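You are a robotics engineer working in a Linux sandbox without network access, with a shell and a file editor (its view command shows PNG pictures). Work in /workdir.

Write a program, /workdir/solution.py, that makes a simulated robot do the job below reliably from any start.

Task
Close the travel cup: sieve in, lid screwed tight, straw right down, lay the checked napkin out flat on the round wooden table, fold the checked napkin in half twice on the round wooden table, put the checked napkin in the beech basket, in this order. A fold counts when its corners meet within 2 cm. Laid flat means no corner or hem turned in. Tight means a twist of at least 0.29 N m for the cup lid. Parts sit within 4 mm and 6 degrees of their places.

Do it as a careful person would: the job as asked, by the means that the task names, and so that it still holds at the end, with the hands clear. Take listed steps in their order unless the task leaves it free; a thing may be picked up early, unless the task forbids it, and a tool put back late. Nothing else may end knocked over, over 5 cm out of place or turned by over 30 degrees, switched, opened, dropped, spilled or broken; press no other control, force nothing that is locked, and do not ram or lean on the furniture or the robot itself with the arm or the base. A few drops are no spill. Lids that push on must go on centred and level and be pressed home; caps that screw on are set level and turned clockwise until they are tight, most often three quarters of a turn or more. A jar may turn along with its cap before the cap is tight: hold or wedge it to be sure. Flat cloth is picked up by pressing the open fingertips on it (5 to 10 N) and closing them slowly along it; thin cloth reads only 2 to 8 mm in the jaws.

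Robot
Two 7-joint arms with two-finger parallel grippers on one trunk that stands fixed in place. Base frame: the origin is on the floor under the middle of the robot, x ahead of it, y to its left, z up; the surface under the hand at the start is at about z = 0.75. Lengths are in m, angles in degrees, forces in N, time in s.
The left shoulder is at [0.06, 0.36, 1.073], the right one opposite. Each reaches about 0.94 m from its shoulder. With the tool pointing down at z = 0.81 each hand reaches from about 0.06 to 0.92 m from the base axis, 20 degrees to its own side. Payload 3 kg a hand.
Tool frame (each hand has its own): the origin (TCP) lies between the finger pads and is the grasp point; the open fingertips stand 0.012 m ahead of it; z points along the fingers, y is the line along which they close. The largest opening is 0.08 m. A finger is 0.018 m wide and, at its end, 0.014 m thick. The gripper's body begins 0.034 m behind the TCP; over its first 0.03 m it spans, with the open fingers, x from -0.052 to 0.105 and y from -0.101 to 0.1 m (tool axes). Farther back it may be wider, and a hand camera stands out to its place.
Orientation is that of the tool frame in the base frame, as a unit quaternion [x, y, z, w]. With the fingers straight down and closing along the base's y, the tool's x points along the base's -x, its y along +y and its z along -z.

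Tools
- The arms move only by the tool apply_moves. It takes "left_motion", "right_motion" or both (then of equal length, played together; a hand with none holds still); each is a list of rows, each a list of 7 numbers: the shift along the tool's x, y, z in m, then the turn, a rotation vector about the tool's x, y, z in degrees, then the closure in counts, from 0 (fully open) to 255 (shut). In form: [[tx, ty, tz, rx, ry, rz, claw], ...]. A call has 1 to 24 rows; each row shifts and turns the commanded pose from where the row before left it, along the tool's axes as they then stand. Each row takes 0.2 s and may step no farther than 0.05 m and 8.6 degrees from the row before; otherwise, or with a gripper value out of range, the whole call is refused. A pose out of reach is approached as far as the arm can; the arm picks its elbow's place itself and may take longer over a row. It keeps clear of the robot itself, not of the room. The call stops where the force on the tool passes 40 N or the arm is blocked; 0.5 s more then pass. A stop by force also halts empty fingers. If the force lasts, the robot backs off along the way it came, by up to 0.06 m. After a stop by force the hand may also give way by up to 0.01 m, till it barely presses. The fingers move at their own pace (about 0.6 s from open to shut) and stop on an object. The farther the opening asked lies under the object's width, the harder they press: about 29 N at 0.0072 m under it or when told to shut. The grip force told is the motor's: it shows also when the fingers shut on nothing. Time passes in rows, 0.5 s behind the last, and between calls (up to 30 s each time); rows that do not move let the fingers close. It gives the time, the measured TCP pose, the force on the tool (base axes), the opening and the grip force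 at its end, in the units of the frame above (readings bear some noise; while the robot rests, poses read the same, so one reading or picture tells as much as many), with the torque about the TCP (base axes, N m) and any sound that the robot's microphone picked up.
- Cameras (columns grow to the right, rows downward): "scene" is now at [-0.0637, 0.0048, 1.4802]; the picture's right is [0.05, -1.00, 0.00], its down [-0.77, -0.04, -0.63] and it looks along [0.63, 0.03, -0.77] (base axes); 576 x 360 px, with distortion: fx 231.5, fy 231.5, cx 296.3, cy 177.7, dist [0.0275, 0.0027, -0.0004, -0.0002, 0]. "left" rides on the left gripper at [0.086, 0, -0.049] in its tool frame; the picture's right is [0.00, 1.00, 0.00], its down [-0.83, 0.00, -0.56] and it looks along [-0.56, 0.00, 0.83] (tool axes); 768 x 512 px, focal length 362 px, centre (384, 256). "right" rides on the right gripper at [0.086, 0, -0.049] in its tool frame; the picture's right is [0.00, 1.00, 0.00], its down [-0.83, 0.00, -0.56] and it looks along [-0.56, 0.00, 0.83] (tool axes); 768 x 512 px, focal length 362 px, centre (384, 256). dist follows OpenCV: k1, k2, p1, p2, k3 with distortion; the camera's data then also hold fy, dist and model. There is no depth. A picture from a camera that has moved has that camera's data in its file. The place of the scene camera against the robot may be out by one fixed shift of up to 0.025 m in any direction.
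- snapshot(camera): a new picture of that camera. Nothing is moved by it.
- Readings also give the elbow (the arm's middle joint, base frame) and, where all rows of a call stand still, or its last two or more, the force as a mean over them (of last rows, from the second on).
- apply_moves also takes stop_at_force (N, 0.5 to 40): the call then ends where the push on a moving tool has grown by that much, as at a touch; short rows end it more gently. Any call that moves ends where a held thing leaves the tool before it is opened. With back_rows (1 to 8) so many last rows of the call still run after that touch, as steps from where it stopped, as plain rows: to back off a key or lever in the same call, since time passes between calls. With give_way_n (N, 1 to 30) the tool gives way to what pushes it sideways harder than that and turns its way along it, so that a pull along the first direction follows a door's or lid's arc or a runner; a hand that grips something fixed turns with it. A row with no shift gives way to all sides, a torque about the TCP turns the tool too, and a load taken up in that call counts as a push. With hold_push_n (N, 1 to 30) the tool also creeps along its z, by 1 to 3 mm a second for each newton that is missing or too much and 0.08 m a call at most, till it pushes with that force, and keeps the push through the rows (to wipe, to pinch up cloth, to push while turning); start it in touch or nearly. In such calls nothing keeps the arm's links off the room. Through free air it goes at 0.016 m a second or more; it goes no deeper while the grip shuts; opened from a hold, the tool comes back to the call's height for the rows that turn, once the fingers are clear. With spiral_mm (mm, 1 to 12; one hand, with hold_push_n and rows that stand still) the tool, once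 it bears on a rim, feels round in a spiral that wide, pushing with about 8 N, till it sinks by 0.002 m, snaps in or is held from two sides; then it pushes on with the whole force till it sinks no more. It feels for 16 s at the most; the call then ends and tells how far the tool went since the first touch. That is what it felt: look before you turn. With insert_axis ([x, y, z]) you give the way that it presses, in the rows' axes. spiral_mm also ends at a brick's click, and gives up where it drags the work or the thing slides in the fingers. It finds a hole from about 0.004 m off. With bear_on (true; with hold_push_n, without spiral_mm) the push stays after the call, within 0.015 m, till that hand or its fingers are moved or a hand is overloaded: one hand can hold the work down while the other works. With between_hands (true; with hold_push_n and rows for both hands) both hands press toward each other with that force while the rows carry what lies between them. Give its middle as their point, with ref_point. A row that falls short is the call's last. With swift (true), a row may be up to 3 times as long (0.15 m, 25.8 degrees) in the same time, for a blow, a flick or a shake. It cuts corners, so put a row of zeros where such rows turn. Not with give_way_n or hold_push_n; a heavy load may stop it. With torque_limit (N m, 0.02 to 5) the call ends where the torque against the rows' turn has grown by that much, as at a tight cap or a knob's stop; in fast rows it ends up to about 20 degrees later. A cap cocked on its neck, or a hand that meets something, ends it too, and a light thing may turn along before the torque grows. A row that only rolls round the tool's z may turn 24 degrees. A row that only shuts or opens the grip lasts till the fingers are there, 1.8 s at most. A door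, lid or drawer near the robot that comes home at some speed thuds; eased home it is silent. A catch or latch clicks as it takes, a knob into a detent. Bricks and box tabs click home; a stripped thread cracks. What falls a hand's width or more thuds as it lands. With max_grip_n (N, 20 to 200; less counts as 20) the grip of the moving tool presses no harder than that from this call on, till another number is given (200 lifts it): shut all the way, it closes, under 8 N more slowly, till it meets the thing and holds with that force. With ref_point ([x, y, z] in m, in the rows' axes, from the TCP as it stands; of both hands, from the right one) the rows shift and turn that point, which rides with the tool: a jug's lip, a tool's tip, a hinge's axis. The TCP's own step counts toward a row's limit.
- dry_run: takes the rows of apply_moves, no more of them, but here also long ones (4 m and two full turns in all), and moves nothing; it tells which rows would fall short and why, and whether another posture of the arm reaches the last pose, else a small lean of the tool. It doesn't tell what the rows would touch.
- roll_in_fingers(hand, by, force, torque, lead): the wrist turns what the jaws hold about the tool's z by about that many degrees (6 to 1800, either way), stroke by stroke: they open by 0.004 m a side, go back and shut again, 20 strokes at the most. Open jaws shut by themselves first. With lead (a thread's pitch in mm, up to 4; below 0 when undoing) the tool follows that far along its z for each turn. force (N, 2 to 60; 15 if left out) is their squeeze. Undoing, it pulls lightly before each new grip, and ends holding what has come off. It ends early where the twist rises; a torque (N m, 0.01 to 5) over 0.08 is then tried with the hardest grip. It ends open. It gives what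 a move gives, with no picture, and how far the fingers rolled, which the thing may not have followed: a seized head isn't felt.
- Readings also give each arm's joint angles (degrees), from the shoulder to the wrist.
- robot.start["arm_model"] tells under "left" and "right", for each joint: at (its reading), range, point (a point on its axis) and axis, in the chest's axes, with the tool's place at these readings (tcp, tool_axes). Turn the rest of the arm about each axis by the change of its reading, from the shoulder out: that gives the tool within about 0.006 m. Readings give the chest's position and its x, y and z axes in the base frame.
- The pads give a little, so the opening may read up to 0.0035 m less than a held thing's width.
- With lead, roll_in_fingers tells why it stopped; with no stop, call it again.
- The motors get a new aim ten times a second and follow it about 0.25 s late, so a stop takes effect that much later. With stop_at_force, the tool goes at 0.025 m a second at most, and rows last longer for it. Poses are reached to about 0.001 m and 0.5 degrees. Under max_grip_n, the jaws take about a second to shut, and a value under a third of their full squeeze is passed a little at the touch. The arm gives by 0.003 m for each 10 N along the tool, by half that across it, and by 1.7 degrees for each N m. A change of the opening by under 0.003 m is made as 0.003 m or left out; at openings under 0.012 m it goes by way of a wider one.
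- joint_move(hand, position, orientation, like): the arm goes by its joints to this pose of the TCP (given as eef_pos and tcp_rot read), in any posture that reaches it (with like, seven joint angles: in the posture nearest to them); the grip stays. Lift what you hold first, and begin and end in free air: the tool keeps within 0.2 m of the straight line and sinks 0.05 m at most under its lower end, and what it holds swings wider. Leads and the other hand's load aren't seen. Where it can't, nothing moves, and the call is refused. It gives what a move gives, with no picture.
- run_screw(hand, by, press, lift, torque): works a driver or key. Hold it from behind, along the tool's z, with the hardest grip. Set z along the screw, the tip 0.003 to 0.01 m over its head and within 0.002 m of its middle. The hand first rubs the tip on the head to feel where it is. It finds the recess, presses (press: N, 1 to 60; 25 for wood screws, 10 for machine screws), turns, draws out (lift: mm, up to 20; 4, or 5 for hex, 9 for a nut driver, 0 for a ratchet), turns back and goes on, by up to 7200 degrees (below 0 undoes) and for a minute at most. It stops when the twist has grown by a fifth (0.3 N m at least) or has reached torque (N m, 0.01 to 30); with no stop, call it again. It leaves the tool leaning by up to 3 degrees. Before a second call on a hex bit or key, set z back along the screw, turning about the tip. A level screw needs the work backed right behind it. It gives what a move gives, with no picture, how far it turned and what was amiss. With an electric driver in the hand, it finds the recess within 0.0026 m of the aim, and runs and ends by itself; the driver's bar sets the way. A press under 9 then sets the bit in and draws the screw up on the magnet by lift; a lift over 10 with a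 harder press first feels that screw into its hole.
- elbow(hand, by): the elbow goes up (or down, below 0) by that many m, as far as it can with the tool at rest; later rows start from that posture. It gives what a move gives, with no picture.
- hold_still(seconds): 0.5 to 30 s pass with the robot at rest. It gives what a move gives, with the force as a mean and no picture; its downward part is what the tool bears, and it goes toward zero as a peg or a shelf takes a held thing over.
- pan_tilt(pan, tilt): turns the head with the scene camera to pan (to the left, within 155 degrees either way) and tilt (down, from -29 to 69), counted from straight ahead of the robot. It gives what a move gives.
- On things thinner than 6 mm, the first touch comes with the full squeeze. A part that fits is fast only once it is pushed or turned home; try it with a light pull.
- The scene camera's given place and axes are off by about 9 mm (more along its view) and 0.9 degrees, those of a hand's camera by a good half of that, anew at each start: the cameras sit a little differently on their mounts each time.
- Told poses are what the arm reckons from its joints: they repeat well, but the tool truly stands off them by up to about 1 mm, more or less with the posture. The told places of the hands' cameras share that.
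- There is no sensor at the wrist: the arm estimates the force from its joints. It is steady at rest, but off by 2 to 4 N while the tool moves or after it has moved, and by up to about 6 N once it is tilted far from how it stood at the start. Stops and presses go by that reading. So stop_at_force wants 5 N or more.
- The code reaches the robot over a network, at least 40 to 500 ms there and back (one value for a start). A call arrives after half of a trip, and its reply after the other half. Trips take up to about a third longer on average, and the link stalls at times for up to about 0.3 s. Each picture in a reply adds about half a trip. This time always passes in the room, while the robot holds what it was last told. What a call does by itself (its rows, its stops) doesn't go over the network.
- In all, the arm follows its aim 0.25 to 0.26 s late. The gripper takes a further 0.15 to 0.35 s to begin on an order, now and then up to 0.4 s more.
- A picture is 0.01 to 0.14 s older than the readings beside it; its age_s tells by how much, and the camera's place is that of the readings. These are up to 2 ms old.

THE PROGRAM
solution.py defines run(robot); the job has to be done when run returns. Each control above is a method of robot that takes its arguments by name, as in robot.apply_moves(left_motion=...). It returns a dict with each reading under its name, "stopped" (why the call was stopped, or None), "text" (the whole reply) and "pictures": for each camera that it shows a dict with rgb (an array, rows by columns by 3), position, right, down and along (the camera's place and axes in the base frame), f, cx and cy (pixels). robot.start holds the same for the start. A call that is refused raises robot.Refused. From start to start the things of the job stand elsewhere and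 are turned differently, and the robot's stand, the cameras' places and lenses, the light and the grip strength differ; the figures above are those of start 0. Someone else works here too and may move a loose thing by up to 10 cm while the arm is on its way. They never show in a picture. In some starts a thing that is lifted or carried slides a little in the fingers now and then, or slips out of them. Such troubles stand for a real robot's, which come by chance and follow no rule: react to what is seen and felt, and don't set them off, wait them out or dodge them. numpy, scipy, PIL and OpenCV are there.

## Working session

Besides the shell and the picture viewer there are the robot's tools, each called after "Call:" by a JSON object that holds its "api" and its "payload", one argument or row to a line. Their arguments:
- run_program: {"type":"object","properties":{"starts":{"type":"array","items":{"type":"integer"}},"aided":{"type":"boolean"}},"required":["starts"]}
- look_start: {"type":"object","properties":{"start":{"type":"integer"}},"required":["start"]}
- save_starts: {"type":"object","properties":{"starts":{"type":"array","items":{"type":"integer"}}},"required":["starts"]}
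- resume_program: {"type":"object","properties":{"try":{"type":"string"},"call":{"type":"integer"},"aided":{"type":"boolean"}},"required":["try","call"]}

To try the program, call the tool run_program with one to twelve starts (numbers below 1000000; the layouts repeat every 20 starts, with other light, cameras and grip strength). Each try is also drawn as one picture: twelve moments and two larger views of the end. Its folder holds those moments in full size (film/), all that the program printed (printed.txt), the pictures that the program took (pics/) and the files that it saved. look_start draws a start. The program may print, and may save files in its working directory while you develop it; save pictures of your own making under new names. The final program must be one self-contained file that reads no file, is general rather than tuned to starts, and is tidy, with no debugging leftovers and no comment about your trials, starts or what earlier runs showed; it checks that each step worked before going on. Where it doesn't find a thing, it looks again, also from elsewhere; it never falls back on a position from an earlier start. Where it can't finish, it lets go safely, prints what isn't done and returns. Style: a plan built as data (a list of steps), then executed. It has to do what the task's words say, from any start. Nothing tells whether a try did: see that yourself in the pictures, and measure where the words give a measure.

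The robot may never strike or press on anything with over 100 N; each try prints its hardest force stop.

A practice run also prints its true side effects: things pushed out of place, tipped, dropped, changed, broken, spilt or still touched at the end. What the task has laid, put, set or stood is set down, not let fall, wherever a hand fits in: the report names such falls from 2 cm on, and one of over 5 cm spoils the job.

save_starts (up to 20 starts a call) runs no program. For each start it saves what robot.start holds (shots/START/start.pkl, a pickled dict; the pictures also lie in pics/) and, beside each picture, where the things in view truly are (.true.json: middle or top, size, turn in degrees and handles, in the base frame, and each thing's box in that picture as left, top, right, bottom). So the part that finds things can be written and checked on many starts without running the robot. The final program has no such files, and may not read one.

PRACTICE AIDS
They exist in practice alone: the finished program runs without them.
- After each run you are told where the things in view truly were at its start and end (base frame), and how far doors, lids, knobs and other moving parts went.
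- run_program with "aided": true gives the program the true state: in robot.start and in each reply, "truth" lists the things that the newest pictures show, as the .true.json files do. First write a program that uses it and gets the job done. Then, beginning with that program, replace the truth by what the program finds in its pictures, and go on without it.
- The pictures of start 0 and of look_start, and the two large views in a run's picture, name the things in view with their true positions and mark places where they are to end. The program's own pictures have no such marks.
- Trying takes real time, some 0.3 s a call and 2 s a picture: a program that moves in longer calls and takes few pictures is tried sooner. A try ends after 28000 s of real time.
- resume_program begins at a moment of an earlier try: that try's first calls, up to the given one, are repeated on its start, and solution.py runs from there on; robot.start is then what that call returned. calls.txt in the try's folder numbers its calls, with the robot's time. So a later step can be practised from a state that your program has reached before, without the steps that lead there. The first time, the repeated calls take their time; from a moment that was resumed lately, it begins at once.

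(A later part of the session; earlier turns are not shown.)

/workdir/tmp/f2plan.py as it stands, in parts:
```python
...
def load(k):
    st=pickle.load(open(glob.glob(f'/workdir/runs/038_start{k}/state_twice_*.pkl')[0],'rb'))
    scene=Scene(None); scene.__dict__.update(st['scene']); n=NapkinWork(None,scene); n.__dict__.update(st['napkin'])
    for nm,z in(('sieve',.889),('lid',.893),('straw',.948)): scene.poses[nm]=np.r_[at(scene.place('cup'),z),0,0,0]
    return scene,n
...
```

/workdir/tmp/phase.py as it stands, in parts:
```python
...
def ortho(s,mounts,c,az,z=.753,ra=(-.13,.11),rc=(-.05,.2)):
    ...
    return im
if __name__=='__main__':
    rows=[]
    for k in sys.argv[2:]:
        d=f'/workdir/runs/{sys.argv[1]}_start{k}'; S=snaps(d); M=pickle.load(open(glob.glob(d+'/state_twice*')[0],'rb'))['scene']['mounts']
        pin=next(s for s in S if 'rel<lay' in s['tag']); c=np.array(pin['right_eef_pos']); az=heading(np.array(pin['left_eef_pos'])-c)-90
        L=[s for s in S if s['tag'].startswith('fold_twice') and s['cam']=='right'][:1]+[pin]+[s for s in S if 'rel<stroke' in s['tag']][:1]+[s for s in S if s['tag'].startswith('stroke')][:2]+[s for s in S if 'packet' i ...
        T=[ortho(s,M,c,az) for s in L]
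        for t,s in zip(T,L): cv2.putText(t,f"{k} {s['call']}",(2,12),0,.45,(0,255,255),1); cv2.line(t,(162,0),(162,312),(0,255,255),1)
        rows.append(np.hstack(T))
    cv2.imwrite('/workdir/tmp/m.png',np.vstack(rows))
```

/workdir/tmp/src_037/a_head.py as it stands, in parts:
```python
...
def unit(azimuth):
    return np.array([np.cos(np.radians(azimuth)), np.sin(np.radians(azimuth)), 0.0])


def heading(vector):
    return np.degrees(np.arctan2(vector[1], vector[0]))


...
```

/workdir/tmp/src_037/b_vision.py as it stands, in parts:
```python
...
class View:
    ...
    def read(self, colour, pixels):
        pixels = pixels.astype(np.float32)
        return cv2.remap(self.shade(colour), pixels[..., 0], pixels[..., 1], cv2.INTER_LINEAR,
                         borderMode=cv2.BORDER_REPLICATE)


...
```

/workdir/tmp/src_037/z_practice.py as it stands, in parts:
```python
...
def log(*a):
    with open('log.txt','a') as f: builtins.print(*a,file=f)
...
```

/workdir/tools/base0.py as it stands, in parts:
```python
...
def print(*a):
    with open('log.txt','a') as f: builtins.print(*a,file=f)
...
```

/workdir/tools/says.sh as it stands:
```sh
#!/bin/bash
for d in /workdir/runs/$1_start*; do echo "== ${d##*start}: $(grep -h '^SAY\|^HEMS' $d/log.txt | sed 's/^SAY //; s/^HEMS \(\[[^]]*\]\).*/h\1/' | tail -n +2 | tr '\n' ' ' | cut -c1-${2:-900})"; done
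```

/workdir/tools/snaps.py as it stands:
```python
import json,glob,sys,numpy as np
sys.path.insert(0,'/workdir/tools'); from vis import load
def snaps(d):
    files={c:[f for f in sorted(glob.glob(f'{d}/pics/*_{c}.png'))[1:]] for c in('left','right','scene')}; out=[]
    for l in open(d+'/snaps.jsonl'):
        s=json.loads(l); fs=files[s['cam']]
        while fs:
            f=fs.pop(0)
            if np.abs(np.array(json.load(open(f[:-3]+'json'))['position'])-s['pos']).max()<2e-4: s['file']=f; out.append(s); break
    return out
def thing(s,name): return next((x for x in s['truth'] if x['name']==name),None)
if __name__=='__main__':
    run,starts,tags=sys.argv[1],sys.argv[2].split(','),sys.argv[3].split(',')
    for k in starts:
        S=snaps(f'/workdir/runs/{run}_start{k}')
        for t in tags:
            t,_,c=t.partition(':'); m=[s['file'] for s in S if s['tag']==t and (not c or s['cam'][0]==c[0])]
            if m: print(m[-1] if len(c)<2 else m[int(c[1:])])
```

```bash
cd /workdir; for r in 032 034 035 036; do echo RUN $r; tools/says.sh $r | cut -c1-330; done
```

```text
RUN 032
== 0: Could not put the sieve in: the sieve has moved Could not put the sieve in: the sieve does not go onto the cup twist 0.51 Could not put the straw right down: the straw has moved Could not put the straw right down: the straw has moved Could not put the straw right down: the straw has moved undone 1 t 265 FLAT 0.97 [555,-368
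== 1: twist 0.55 Could not put the straw right down: the straw has moved Could not put the straw right down: the straw has moved Could not put the straw right down: the straw has moved undone 1 t 225 FLAT 0.97 [556,-368] CHECK SAYS NO F1 [[-3,-1],[13,3]] F2 29 [1,-2,1],[-2,17,11],[-23,-3,6] 0.769 [601,-423] IN 35 [-1,-3,0],[3,7,
== 10: twist 0.53 Could not put the straw right down: the straw has moved undone 0 t 282 FLAT 0.98 [555,-367] CHECK SAYS NO F1 [[-10,3],[21,2]] Could not fold the napkin twice: the left hand fell short of its place undone 3 t 454 
== 14: twist 0.61 Could not put the straw right down: the straw has moved Could not put the straw right down: the straw has moved Could not put the straw right down: the straw has moved undone 1 t 248 FLAT 0.99 [546,-365] Could not fold the napkin once: the cloth is not in the jaws undone 4 t 395 
== 15: twist 0.55 Could not put the straw right down: the straw has moved Could not put the straw right down: the straw has moved Could not put the straw right down: the straw has moved undone 1 t 295 FLAT 0.98 [543,-366] F1 [[-5,0],[21,3]] F2 40 [-6,-7,0],[-15,16,5],[-37,-11,11] 0.771 [580,-355] IN 46 [-1,7,1],[-1,18,19],[-31,-
== 2: twist 0.55 Could not put the straw right down: the straw has moved Could not put the straw right down: the straw has moved Could not put the straw right down: the straw has moved undone 1 t 264 FLAT 0.98 [555,-367] CHECK SAYS NO F1 [[-65,-26],[-2,-7]] Could not fold the napkin twice: the right hand fell short of its place 
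== 3: twist 0.5 Could not put the straw right down: it does not look right Could not put the straw right down: the straw has moved Could not put the straw right down: the straw has moved undone 1 t 273 FLAT 0.96 [558,-367] F1 [[-29,-15],[-16,-2]] Could not fold the napkin twice: the left hand fell short of its place undone 3 t 4
== 4: Could not put the sieve in: a move was stopped: stopped in row 5 (right hand): the held thing left the tool twist 0.54 Could not put the straw right down: the straw has moved Could not put the straw right down: the straw has moved Could not put the straw right down: the straw has moved undone 1 t 277 Could not lay the napk
== 5: twist 0.69 Could not put the straw right down: the straw has moved Could not put the straw right down: the straw has moved Could not put the straw right down: the straw has moved undone 1 t 248 Could not lay the napkin out flat: no corner of the napkin lies open undone 5 t 277 
== 6: Could not put the sieve in: the sieve does not go onto the cup Could not put the sieve in: the sieve has moved Could not put the sieve in: the sieve does not go onto the cup undone 4 t 159 FLAT 0.97 [566,-360] Could not fold the napkin once: the cloth is not in the jaws undone 4 t 288 
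== 8: twist 0.51 Could not put the straw right down: the straw has moved Could not put the straw right down: the straw does not stay in one place Could not put the straw right down: the straw does not stay in one place undone 1 t 417 Could not lay the napkin out flat: no corner of the napkin lies open undone 5 t 448 
== 9: Could not put the sieve in: the sieve has moved Could not put the sieve in: the sieve has moved Could not put the sieve in: the sieve does not go onto the cup undone 4 t 140 Could not lay the napkin out flat: no corner of the napkin lies open undone 5 t 166 
RUN 034
== 0: 
== 10: 
RUN 035
== 0: undone 0 t 54 FLAT 0.97 [555,-369] F1 [[-24,-4],[-3,-9]] h[0,1] h[0,8] h[1,1] h[0,8] F1 [[-24,-4],[-3,-9]] F2 21 [3,-17,0],[-6,-4,7],[-9,-1,7] 0.772 [603,-425] h[11,16] h[11,12] h[12,12] h[13,12] h[12,12] F2 18 [1,-15,0],[-7,-2,6],[-10,-2,7] 0.771 [621,-442] IN 11 [3,2,0],[-1,1,6],[-6,3,7] 0.779 [733,-740] h[12,7] h[9,8] h
== 1: undone 0 t 56 FLAT 0.99 [561,-372] F1 [[-73,-8],[3,8]] h[0,1] h[-4,1] h[0,1] h[-4,5] F1 [[-73,-8],[3,8]] F2 206 [13,-68,0],[-20,-74,6],[-153,54,13] 0.784 [657,-376] CHECK SAYS NO h[30,9] h[16,10] h[13,9] h[12,11] h[10,11] F2 196 [26,-62,0],[18,-72,1],[-148,27,10] 0.783 [680,-367] Could not put the napkin in the basket: the
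== 10: undone 0 t 54 FLAT 0.96 [558,-369] F1 [[-8,-6],[-5,-9]] h[1,1] h[0,9] h[0,2] h[0,10] F1 [[-8,-6],[-5,-9]] Could not fold the napkin twice: the cloth is not in the jaws undone 4 t 239 
== 14: undone 0 t 67 FLAT 0.96 [556,-369] Could not fold the napkin once: a move was stopped: stopped in row 1 (right hand): the force on the tool passed its limit at 40 N (the readings are from after the stop) undone 6 t 176 
== 15: undone 0 t 60 FLAT 0.98 [543,-368] F1 [[-3,-6],[-3,-9]] h[1,1] h[0,10] h[1,1] h[3,10] F1 [[-3,-6],[-3,-9]] F2 67 [6,-1,0],[-18,5,15],[-60,-8,12] 0.773 [564,-361] h[12,11] Could not even out the napkin's second fold: the top layer's corner is not to be seen undone 3 t 336 
== 2: undone 0 t 54 FLAT 0.98 [552,-369] F1 [[-7,-3],[-1,-8]] h[0,2] h[3,10] h[0,2] h[3,10] F1 [[-7,-3],[-1,-8]] F2 32 [3,-5,0],[-19,3,12],[-23,6,15] 0.767 [622,-415] h[24,10] h[17,12] h[14,12] h[13,11] h[13,11] F2 19 [1,-4,0],[-15,0,9],[-14,3,10] 0.766 [671,-408] IN 26 [-1,0,1],[12,20,7],[15,19,7] 0.773 [551,-754] CHECK SAYS NO
== 3: undone 0 t 62 FLAT 0.97 [546,-368] F1 [[-8,-5],[-7,-4]] h[0,-2] h[0,6] h[0,-2] h[0,6] F1 [[-8,-5],[-7,-4]] F2 30 [5,-6,0],[-6,10,23],[-17,1,17] 0.776 [604,-407] CHECK SAYS NO h[43,9] h[6,11] h[9,10] h[9,13] h[12,10] F2 56 [5,-1,0],[-39,-3,33],[-42,-4,31] 0.784 [648,-418] IN 61 [5,1,0],[-44,-9,19],[-50,2,26] 0.782 [721,-729
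== 4: undone 0 t 66 FLAT 0.96 [557,-369] F1 [[-7,-5],[-3,-7]] h[1,1] h[1,8] h[1,0] h[1,8] F1 [[-7,-5],[-3,-7]] F2 17 [4,-5,0],[-8,-2,2],[-10,5,3] 0.77 [655,-445] h[17,8] h[16,8] h[14,9] h[14,8] h[14,8] F2 16 [4,-4,0],[-8,-2,2],[-11,2,3] 0.77 [702,-437] IN 31 [26,-16,0],[12,-15,5],[10,-11,7] 0.776 [720,-728] h[17,2] h[17,3] h[17,
== 5: undone 0 t 54 FLAT 0.97 [549,-367] F1 [[-3,-6],[-3,-10]] h[1,2] h[3,10] h[1,1] h[3,10] h[1,2] h[3,10] h[1,2] h[3,10] h[1,1] h[3,10] F1 [[-3,-6],[-3,-10]] F2 26 [2,-3,0],[-22,3,9],[-17,9,9] 0.773 [558,-364] CHECK SAYS NO h[18,6] h[20,6] h[17,4] h[16,3] h[18,3] F2 19 [2,-3,0],[-16,-4,5],[-15,-3,6] 0.773 [613,-360] CHECK SAYS
== 6: undone 0 t 57 FLAT 0.98 [544,-370] F1 [[-4,-14],[-2,0]] h[1,1] h[2,-3] h[1,1] h[2,-3] F1 [[-4,-14],[-2,0]] F2 50 [13,-2,0],[-27,23,18],[-9,5,28] 0.779 [598,-411] h[13,8] h[12,8] h[12,8] h[12,8] h[13,7] F2 48 [12,1,0],[-28,28,4],[-3,2,11] 0.768 [632,-408] IN 49 [2,-6,0],[37,28,2],[10,6,5] 0.768 [552,-747] h[12,10] h[12,11] 
== 8: undone 0 t 64 FLAT 0.98 [553,-369] F1 [[-5,-8],[-3,-9]] h[0,0] h[1,9] h[1,1] h[2,9] F1 [[-5,-8],[-3,-9]] F2 19 [8,-4,0],[3,-6,2],[-3,2,14] 0.765 [597,-419] h[7,6] h[7,6] F2 19 [8,-4,0],[3,-6,2],[-3,2,14] 0.765 [597,-419] IN 33 [16,-13,1],[20,-26,1],[15,-23,12] 0.77 [714,-722] h[5,2] h[5,2] IN 33 [16,-13,1],[20,-26,1],[15,-
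== 9: undone 0 t 63 FLAT 0.99 [554,-368] F1 [[-7,-5],[-5,-8]] h[1,1] h[0,8] h[0,0] h[0,8] F1 [[-7,-5],[-5,-8]] Could not fold the napkin twice: the cloth is not in the jaws undone 4 t 256 
RUN 036
== 0: CRASH KeyError('cup') CRASH KeyError('table') 
== 1: CRASH KeyError('cup') CRASH KeyError('table') 
== 10: CRASH KeyError('cup') CRASH KeyError('table') 
== 14: CRASH KeyError('cup') CRASH KeyError('table') 
== 15: CRASH KeyError('cup') CRASH KeyError('table') 
== 2: CRASH KeyError('cup') CRASH KeyError('table') 
== 3: CRASH KeyError('cup') CRASH KeyError('table') 
== 4: CRASH KeyError('cup') CRASH KeyError('table') 
== 5: CRASH KeyError('cup') CRASH KeyError('table') 
== 6: CRASH KeyError('cup') CRASH KeyError('table') 
== 8: CRASH KeyError('cup') CRASH KeyError('table') 
== 9: CRASH KeyError('cup') CRASH KeyError('table') 
```

```bash
cd /workdir; cat > tmp/phase2.py <<'E'
import sys; sys.argv=sys.argv[:]; exec(open('/workdir/tmp/phase.py').read().split("if __name__")[0])
rows=[]
for k in sys.argv[2:]:
    d=f'/workdir/runs/{sys.argv[1]}_start{k}'; S=snaps(d); M=pickle.load(open(glob.glob(d+'/state_twice*')[0],'rb'))['scene']['mounts']
    pin=next(s for s in S if 'rel<lay' in s['tag']); c=np.array(pin['right_eef_pos']); az=heading(np.array(pin['left_eef_pos'])-c)-90
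    L=[pin]+[s for s in S if 'rel<stroke' in s['tag']][:4]+[s for s in S if s['tag'].startswith('stroke')][:1]
    T=[ortho(s,M,c,az,rc=(-.03,.11)) for s in L]
    for t,s in zip(T,L):
        cv2.putText(t,f"{k} {s['call']}",(2,12),0,.45,(0,255,255),1)
        for x in range(12,300,25): cv2.line(t,(x,165),(x,175),(0,255,255) if x!=162 else (0,0,255),1)
    rows.append(np.vstack(T))
cv2.imwrite('/workdir/tmp/m.png',cv2.resize(np.hstack(rows),None,fx=1.3,fy=1.3))
E
python3 tmp/phase2.py 038 0 2 14 6 9
```

```text
(no output)
```

View /workdir/tmp/m.png

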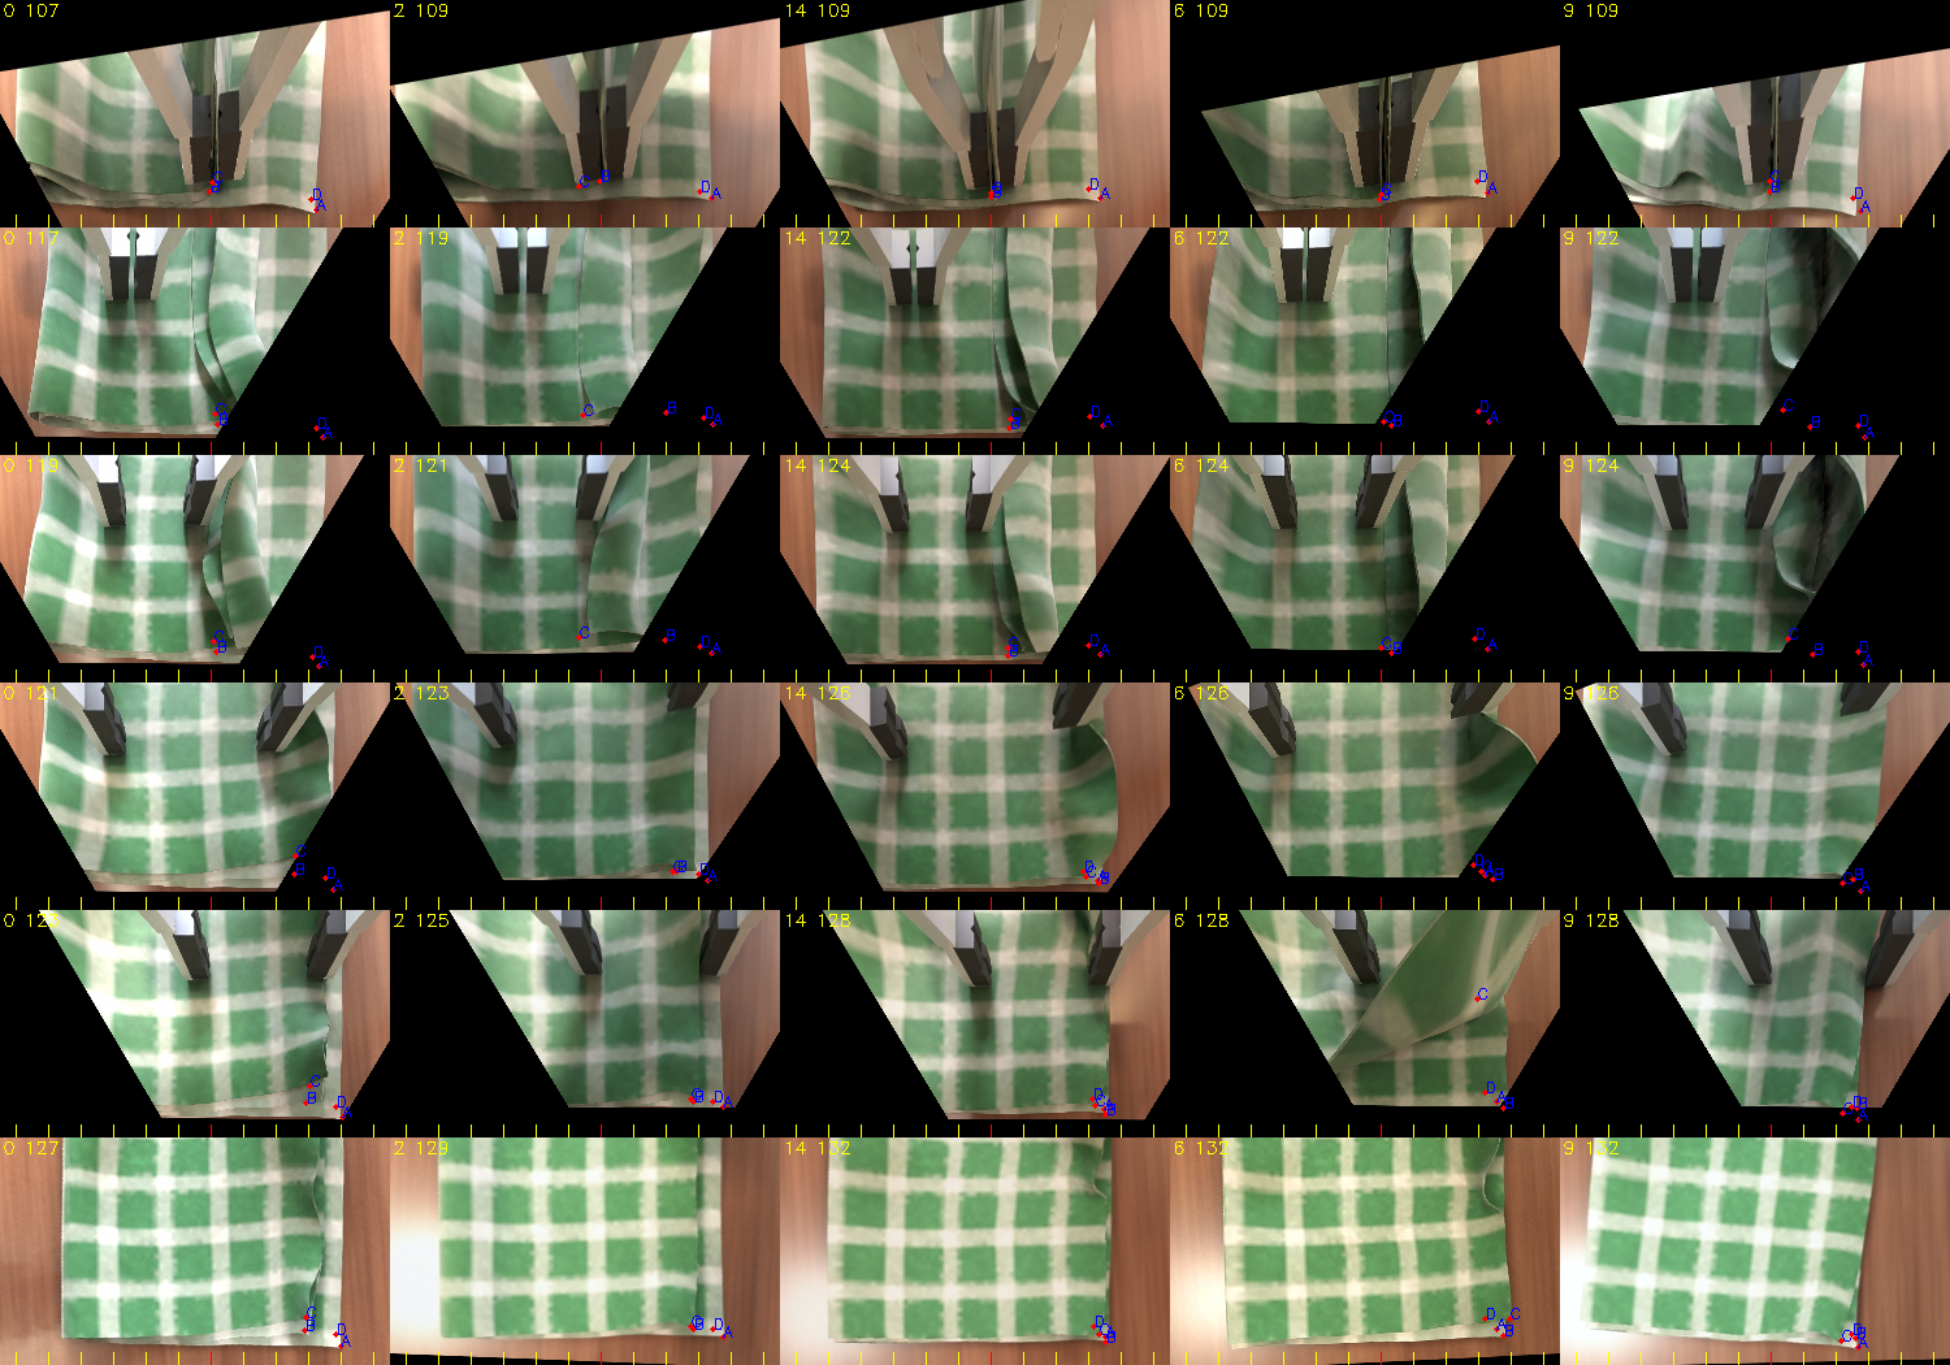

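```bash
cd /workdir; cat > tmp/phase3.py <<'E'
import sys; exec(open('/workdir/tmp/phase.py').read().split("if __name__")[0])
rows=[]
for k in sys.argv[2:]:
    d=f'/workdir/runs/{sys.argv[1]}_start{k}'; S=snaps(d); M=pickle.load(open(glob.glob(d+'/state_twice*')[0],'rb'))['scene']['mounts']
    P=[s for s in S if 'rel<lay' in s['tag']]; pin=P[0]; c=np.array(pin['right_eef_pos']); az=heading(np.array(pin['left_eef_pos'])-c)-90
    L=(P+[P[-1]])[:3]+[s for s in S if 'rel<stroke' in s['tag']][:1]
    T=[ortho(s,M,c,az,rc=(-.03,.06),ra=(-.11,.09)) for s in L]
    for t,s in zip(T,L):
        cv2.putText(t,f"{k} {s['call']}",(2,12),0,.45,(0,255,255),1)
        for x in (137.5-41.25*np.arange(3)-28).astype(int): cv2.line(t,(x,70),(x,112),(0,0,255),1)
    rows.append(np.vstack(T))
cv2.imwrite('/workdir/tmp/m.png',cv2.resize(np.vstack([np.hstack(rows[:5]),np.hstack(rows[5:])]),None,fx=1.5,fy=1.5))
E
python3 tmp/phase3.py 038 0 2 1 3 5 4 6 14 9 15
```

```text
(no output)
```

View /workdir/tmp/m.png

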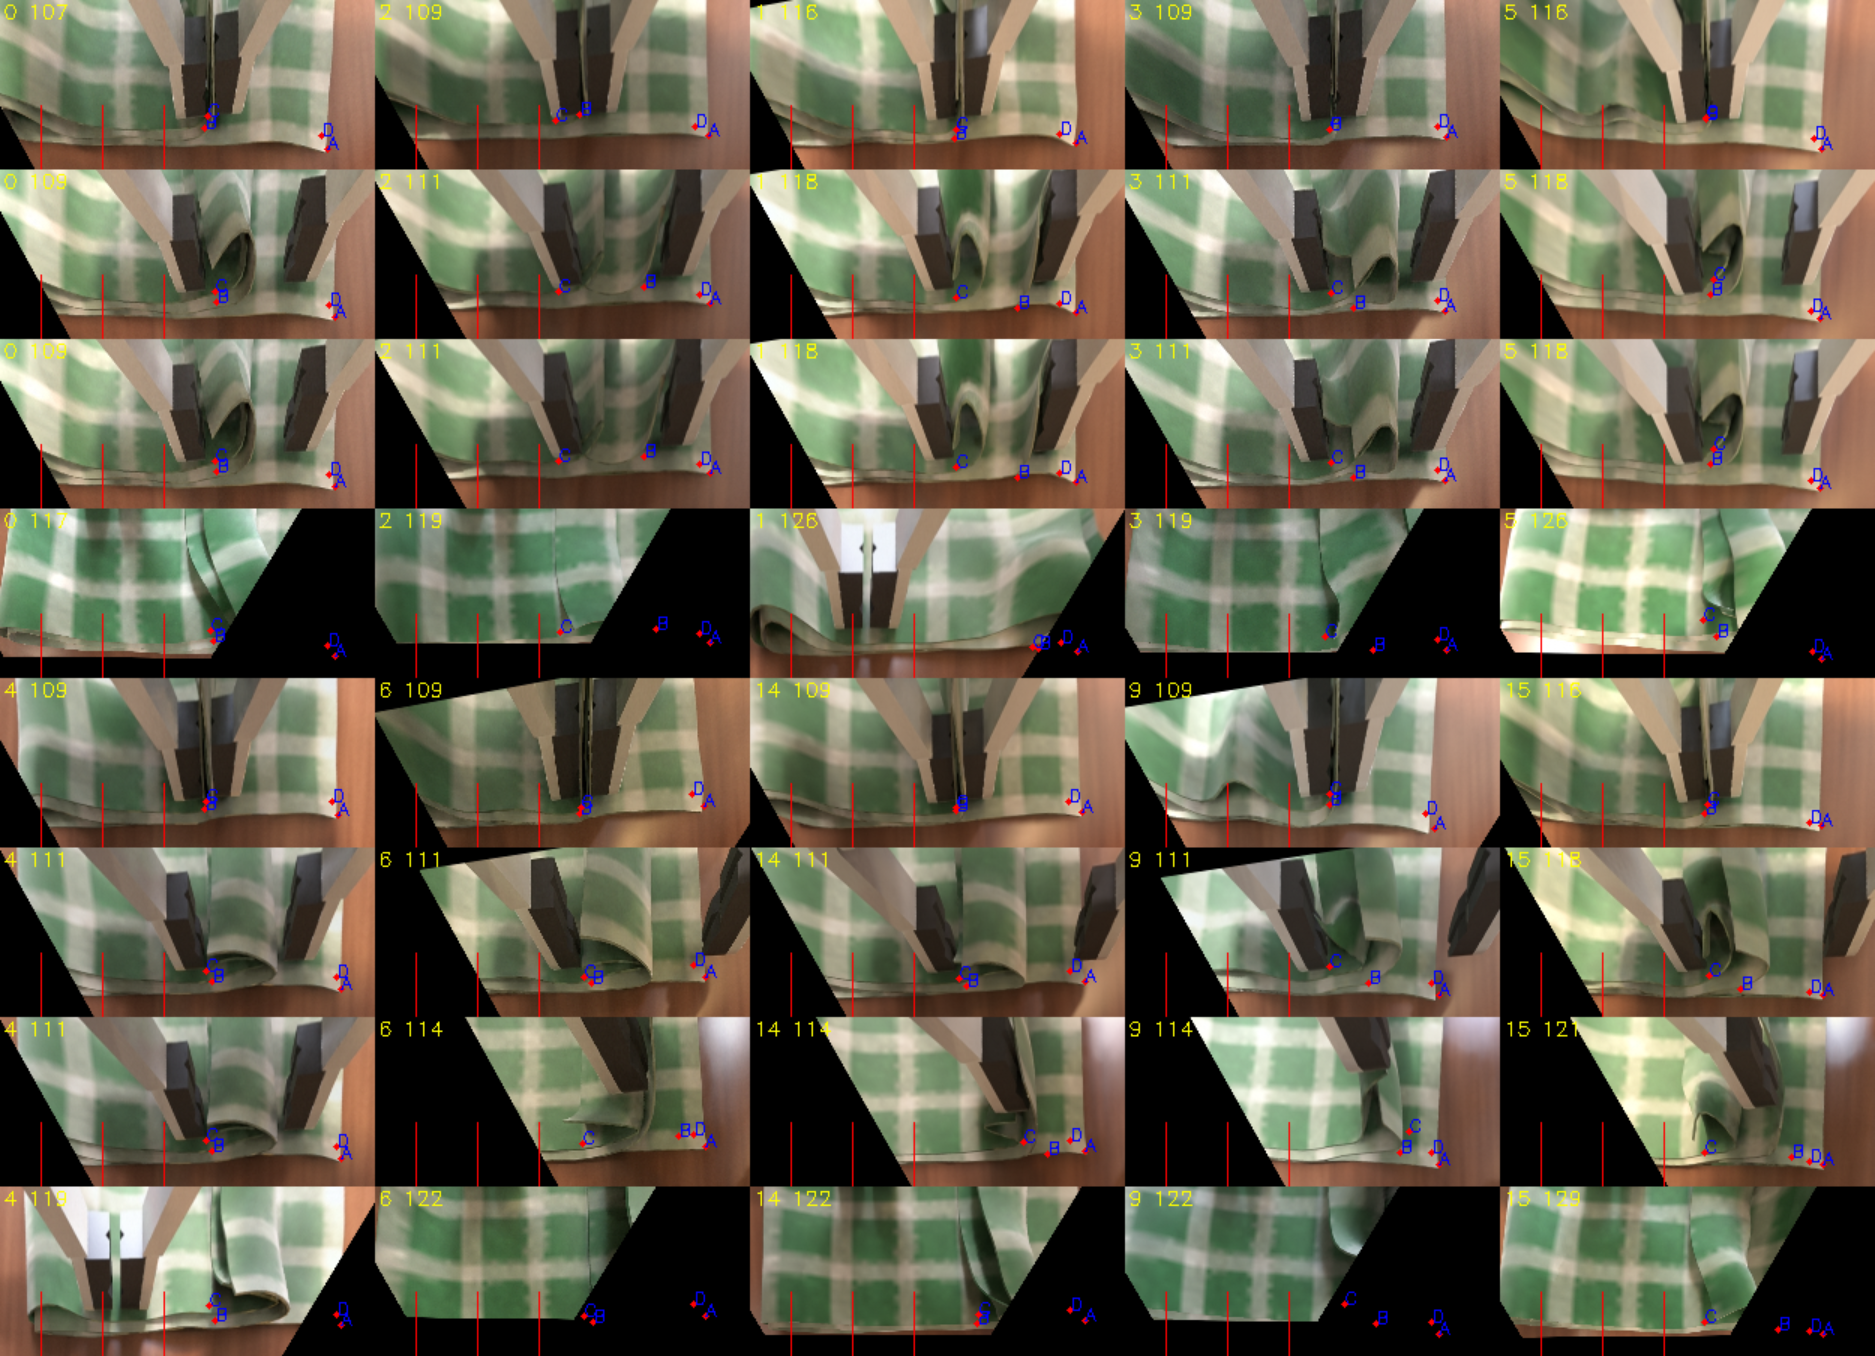

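```bash
cd /workdir; cat > tmp/gath.py <<'E'
import sys,re; exec(open('/workdir/tmp/phase.py').read().split("if __name__")[0])
for k in '0 2 1 15 5 9 4 14 3 6'.split():
    d=f'/workdir/runs/038_start{k}'; S=snaps(d); T=lambda s:np.array(next(x for x in s['truth'] if 'napkin' in x['name'])['own_corners'])
    pre=[s for s in S if 'look<fold_twice' in s['tag']][-1]; hov=[s for s in S if s['tag'].startswith('fold_twice') and s['cam']=='right'][0]
    pin=next(s for s in S if 'rel<lay' in s['tag']); c=np.array(pin['right_eef_pos']); f=unit(heading(np.array(pin['left_eef_pos'])-c)-90)
    fin=[s for s in S if 'packet' in s['tag']][0]
    L=open(d+'/log.txt').read(); sc=[l for l in L.split('\n') if 'take_up<scoop<fold_twice' in l]
    print(k,'dev',round(1000*((T(hov)[0]-hov['right_eef_pos'])@f-.093)),'A moved',round(1000*(T(hov)[0]-T(pre)[0])@f),'then',round(1000*(T(pin)[0]-T(hov)[0])@f),'pinA',round(1000*(T(pin)[0]-c)@f),'final',np.round(1000*(T(fin)[1:]-T(fin)[0])@f),'B0',np.round(1000*(T(pre)[1:3]-T(pre)[0])@f),len(sc),re.findall(r'F\S+ T\S+ w\S+ g\d+',sc[-2]),re.findall(r'w\S+ g\d+',sc[-1]))
E
python3 tmp/gath.py
```

```text
0 dev 6 A moved -90 then 1 pinA 65 final [-14. -12.  -3.] B0 [-329. -337.] 2 ['F[-4,0,22] T0.15 w0.0191 g15', 'F[-7,-3,22] T-0.05 w0.0131 g18'] ['w0.003 g29', 'w0.0035 g7']
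2 dev 1 A moved -86 then 2 pinA 68 final [-18. -17.  -6.] B0 [-333. -341.] 2 ['F[-6,0,22] T-0.13 w0.0071 g18', 'F[-6,-2,24] T-0.13 w0.0133 g20'] ['w0.0037 g5', 'w0.0031 g5']
1 dev 2 A moved -89 then -1 pinA 64 final [-12. -16.  -9.] B0 [-331. -341.] 2 ['F[-4,0,22] T-0.02 w0.0061 g18', 'F[-3,1,21] T-0.05 w0.0032 g18'] ['w0.0029 g30', 'w0.0029 g30']
15 dev 2 A moved -138 then -5 pinA 61 final [-10. -12.  -7.] B0 [-332. -341.] 2 ['F[-5,2,23] T-0.02 w0.0047 g21', 'F[-3,1,20] T0.08 w0.0122 g21'] ['w0.0029 g36', 'w0.0029 g28']
5 dev 3 A moved -161 then -4 pinA 62 final [ -6. -14.  -6.] B0 [-331. -340.] 2 ['F[-2,-1,23] T0.05 w0.0051 g18', 'F[-4,1,22] T0.21 w0.0048 g17'] ['w0.0031 g43', 'w0.0027 g38']
9 dev 3 A moved -74 then -13 pinA 55 final [-2. -8. -4.] B0 [-330. -340.] 2 ['F[-6,-1,22] T0.03 w0.0041 g21', 'F[-6,-1,23] T0.06 w0.0037 g19'] ['w0.003 g38', 'w0.0026 g37']
4 dev -3 A moved -88 then 5 pinA 70 final [-2. -4. -3.] B0 [-330. -338.] 2 ['F[-6,0,24] T-0.07 w0.0112 g18', 'F[-5,-1,20] T-0.01 w0.0049 g19'] ['w0.0091 g22', 'w0.0042 g17']
14 dev 1 A moved -98 then 1 pinA 67 final [ 0. -3. -7.] B0 [-329. -338.] 2 ['F[-6,1,22] T-0.23 w0.0055 g17', 'F[-5,-4,20] T0.02 w0.0055 g17'] ['w0.0033 g28', 'w0.004 g28']
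3 dev -2 A moved -98 then -4 pinA 61 final [ 3.  7. -4.] B0 [-328. -336.] 2 ['F[-6,0,23] T-0.04 w0.0139 g18', 'F[-4,-2,22] T0.04 w0.0032 g22'] ['w0.003 g35', 'w0.003 g35']
6 dev 1 A moved -94 then 0 pinA 65 final [ 4.  8. -6.] B0 [-331. -340.] 2 ['F[-4,0,23] T-0.09 w0.0045 g22', 'F[-6,-3,21] T-0.2 w0.0064 g12'] ['w0.0035 g22', 'w0.0042 g22']
```

```bash
cd /workdir; sed -n 1,110p src/b_vision.py; cat src/a_head.py | sed -n 1,200p
```

```text
# ---------------------------------------------------------------- pictures

# The middles of the open fingers' pads in the tool's axes, and the right one's outline in pixel rows and columns.
PAD_PLACES = np.array([[-0.0005, -0.044, 0.0027], [-0.0005, 0.044, 0.0027]])
PAD_OUTLINE = np.array([[-46, -23], [-46, 20], [14, 53], [52, 23], [52, -10], [-3, -31], [-25, -32]])


class View:
    """A picture with its camera.

    `mount` is the camera's shift and turn from where it is said to be; `fingers` are convex bodies in front of it.
    """

    def __init__(self, picture, mount=np.zeros(6), fingers=()):
        self.picture, self.fingers = picture, list(fingers)
        self.rgb = np.asarray(picture["rgb"])
        self.f, self.middle = picture["f"], np.array([picture["cx"], picture["cy"]]) - 0.5
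        told = np.stack([picture["right"], picture["down"], picture["along"]], 1)
        self.position = picture["position"] + told @ mount[:3]
        self.axes = told @ Rotation.from_rotvec(mount[3:]).as_matrix()
        self.shades = {}

    def pixels(self, points):
        local = (points - self.position) @ self.axes
        return self.middle + self.f * local[..., :2] / np.maximum(local[..., 2:], 0.01)

    def rays(self, pixels):
        flat = (pixels - self.middle) / self.f
        return normed(np.concatenate([flat, np.ones_like(flat[..., :1])], -1) @ self.axes.T)

    def points(self, pixels, z):
        """Where the rays of these pixels pass the height z."""
        rays = self.rays(pixels)
        return self.position + rays * (z - self.position[2]) / np.minimum(rays[..., 2:], -0.01)

    def shows(self, pixels, others=()):
        """Which pixels lie in the picture and are hidden neither by the fingers nor by the other convex bodies."""
        clear = np.zeros(self.rgb.shape[:2], np.uint8)
        clear[3:-3, 3:-3] = 1
        for body in self.fingers + list(others):
            if ((body - self.position) @ self.axes[:, 2] > 0.01).all():
                cv2.fillConvexPoly(clear, cv2.convexHull(self.pixels(body).astype(np.int32)), 0)
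        columns, rows = np.moveaxis(np.clip(np.rint(pixels), 0, np.array(clear.shape[::-1]) - 1).astype(int), -1, 0)
        return clear[rows, columns] > 0

    def shade(self, colour):
        if colour not in self.shades:
            smooth = cv2.GaussianBlur(np.float32(self.rgb), (0, 0), 0.7)
            self.shades[colour] = colour(*np.moveaxis(smooth + 6, 2, 0))
        return self.shades[colour]

    def read(self, colour, pixels):
        pixels = pixels.astype(np.float32)
        return cv2.remap(self.shade(colour), pixels[..., 0], pixels[..., 1], cv2.INTER_LINEAR,
                         borderMode=cv2.BORDER_REPLICATE)


def dark(r, g, b):
    return -0.4 * np.log(r + g + b)


def light(r, g, b):
    return -dark(r, g, b)


def teal(r, g, b):
    return (np.minimum(g, 1.1 * b) - r - np.abs(g - b)) / (r + g + b)


def yellow(r, g, b):
    return (2 * np.minimum(r, g) - b - np.maximum(r, g)) / (r + g + b)


def orange(r, g, b):
    return (np.min([r - g, g - 0.6 * b, 2.5 * r - 3.5 * g], 0) - b) / (r + g + b)


def grey(r, g, b):
    return (np.minimum(b, g) - np.maximum(r, g)) / (r + g + b)


def green(r, g, b):
    return (g - np.maximum(r, b)) / (r + g + b)


def pale(r, g, b):
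    return (2 * g - r - b) / (r + g + b)


def unwooden(r, g, b):
    return 0.7 * (g - r) / (r + g + b)


def grid(centre, reach, step):
    """A level square of points round the centre; rows run along x and columns along y."""
    marks = np.arange(-reach, reach + step / 2, step)
    return centre + np.stack(np.meshgrid(marks, marks, [0.0], indexing="ij"), -1)[:, :, 0]


def feature_tracks(views):
    """Features that several views share, as (view number, track number, pixel) arrays."""
    sift = cv2.SIFT_create(2500, contrastThreshold=0.008, edgeThreshold=20)
    pixels, looks = [], []
    for view in views:
        keys, described = sift.detectAndCompute(view.rgb.mean(2).astype(np.uint8), None)
        pixels.append(np.array([key.pt for key in keys]) - 0.25)
        looks.append(np.sqrt(described / described.sum(1, keepdims=True)))
    first = np.cumsum([0] + [len(p) for p in pixels])
    links = []
"""Close the travel cup, then flatten, fold and stow the checked napkin.

Lengths are in metres, angles in degrees, forces in newtons, places in the base frame.
"""
import itertools
import re
from collections import Counter, namedtuple
from contextlib import suppress
from functools import partial

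import cv2
import numpy as np
from scipy import ndimage
from scipy.optimize import differential_evolution, least_squares
from scipy.sparse import coo_matrix
from scipy.sparse.csgraph import connected_components
from scipy.spatial.transform import Rotation

TABLE = 0.75
UP = np.array([0.0, 0.0, 1.0])
HANDS = ("left", "right")
SIDE = {"left": 1, "right": -1}


class Failed(Exception):
    """A step did not come out as it should."""


# ---------------------------------------------------------------- geometry

def unit(azimuth):
    return np.array([np.cos(np.radians(azimuth)), np.sin(np.radians(azimuth)), 0.0])


def heading(vector):
    return np.degrees(np.arctan2(vector[1], vector[0]))


def wrap(angle, middle=0.0, period=360.0):
    return (angle - middle + period / 2) % period - period / 2 + middle


def at(point, z=0.0):
    """The point at another height."""
    return np.array([point[0], point[1], z])


def length(vector):
    return np.linalg.norm(vector, axis=-1)


def normed(vector):
    return vector / np.maximum(length(vector), 1e-12)[..., None]


def box_distance(beyond):
    """The signed distance from a box, given how far a point lies beyond its faces along each axis."""
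    return length(np.maximum(beyond, 0)) + np.minimum(beyond.max(-1), 0)


def circles(*rings, count=48):
    """Points on level circles about the z axis, each given as (radius, height)."""
    return np.array([radius * unit(a) + z * UP for radius, z in rings for a in np.arange(count) * 360 / count])


def rectangle(long, wide, rounding):
    """Points on the corners of a level, rounded rectangle."""
    arc = circles((rounding, 0.0), count=16)
    shifts = [(x * (long / 2 - rounding), y * (wide / 2 - rounding), 0) for x in (-1, 1) for y in (-1, 1)]
    return np.vstack([arc + shift for shift in shifts])


def placed(points, pose):
    """The points of a body at a pose: a shift and a rotation vector in degrees."""
    return Rotation.from_rotvec(pose[3:], degrees=True).apply(points) + pose[:3]


def hull(points, flat, count):
    """Evenly spread points and outward normals of the convex outline of `flat`, the 2-d image of `points`."""
    order = cv2.convexHull(flat.astype(np.float32), returnPoints=False)[:, 0]
    order = np.r_[order, order[0]]
    sides = np.diff(flat[order], axis=0)
    run = np.r_[0, np.cumsum(length(sides))]
    marks = (np.arange(count) + 0.5) / count * run[-1]
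    normals = normed(sides[np.searchsorted(run, marks) - 1] @ [[0, -1], [1, 0]])
    return np.stack([np.interp(marks, run, column) for column in points[order].T], 1), normals
```

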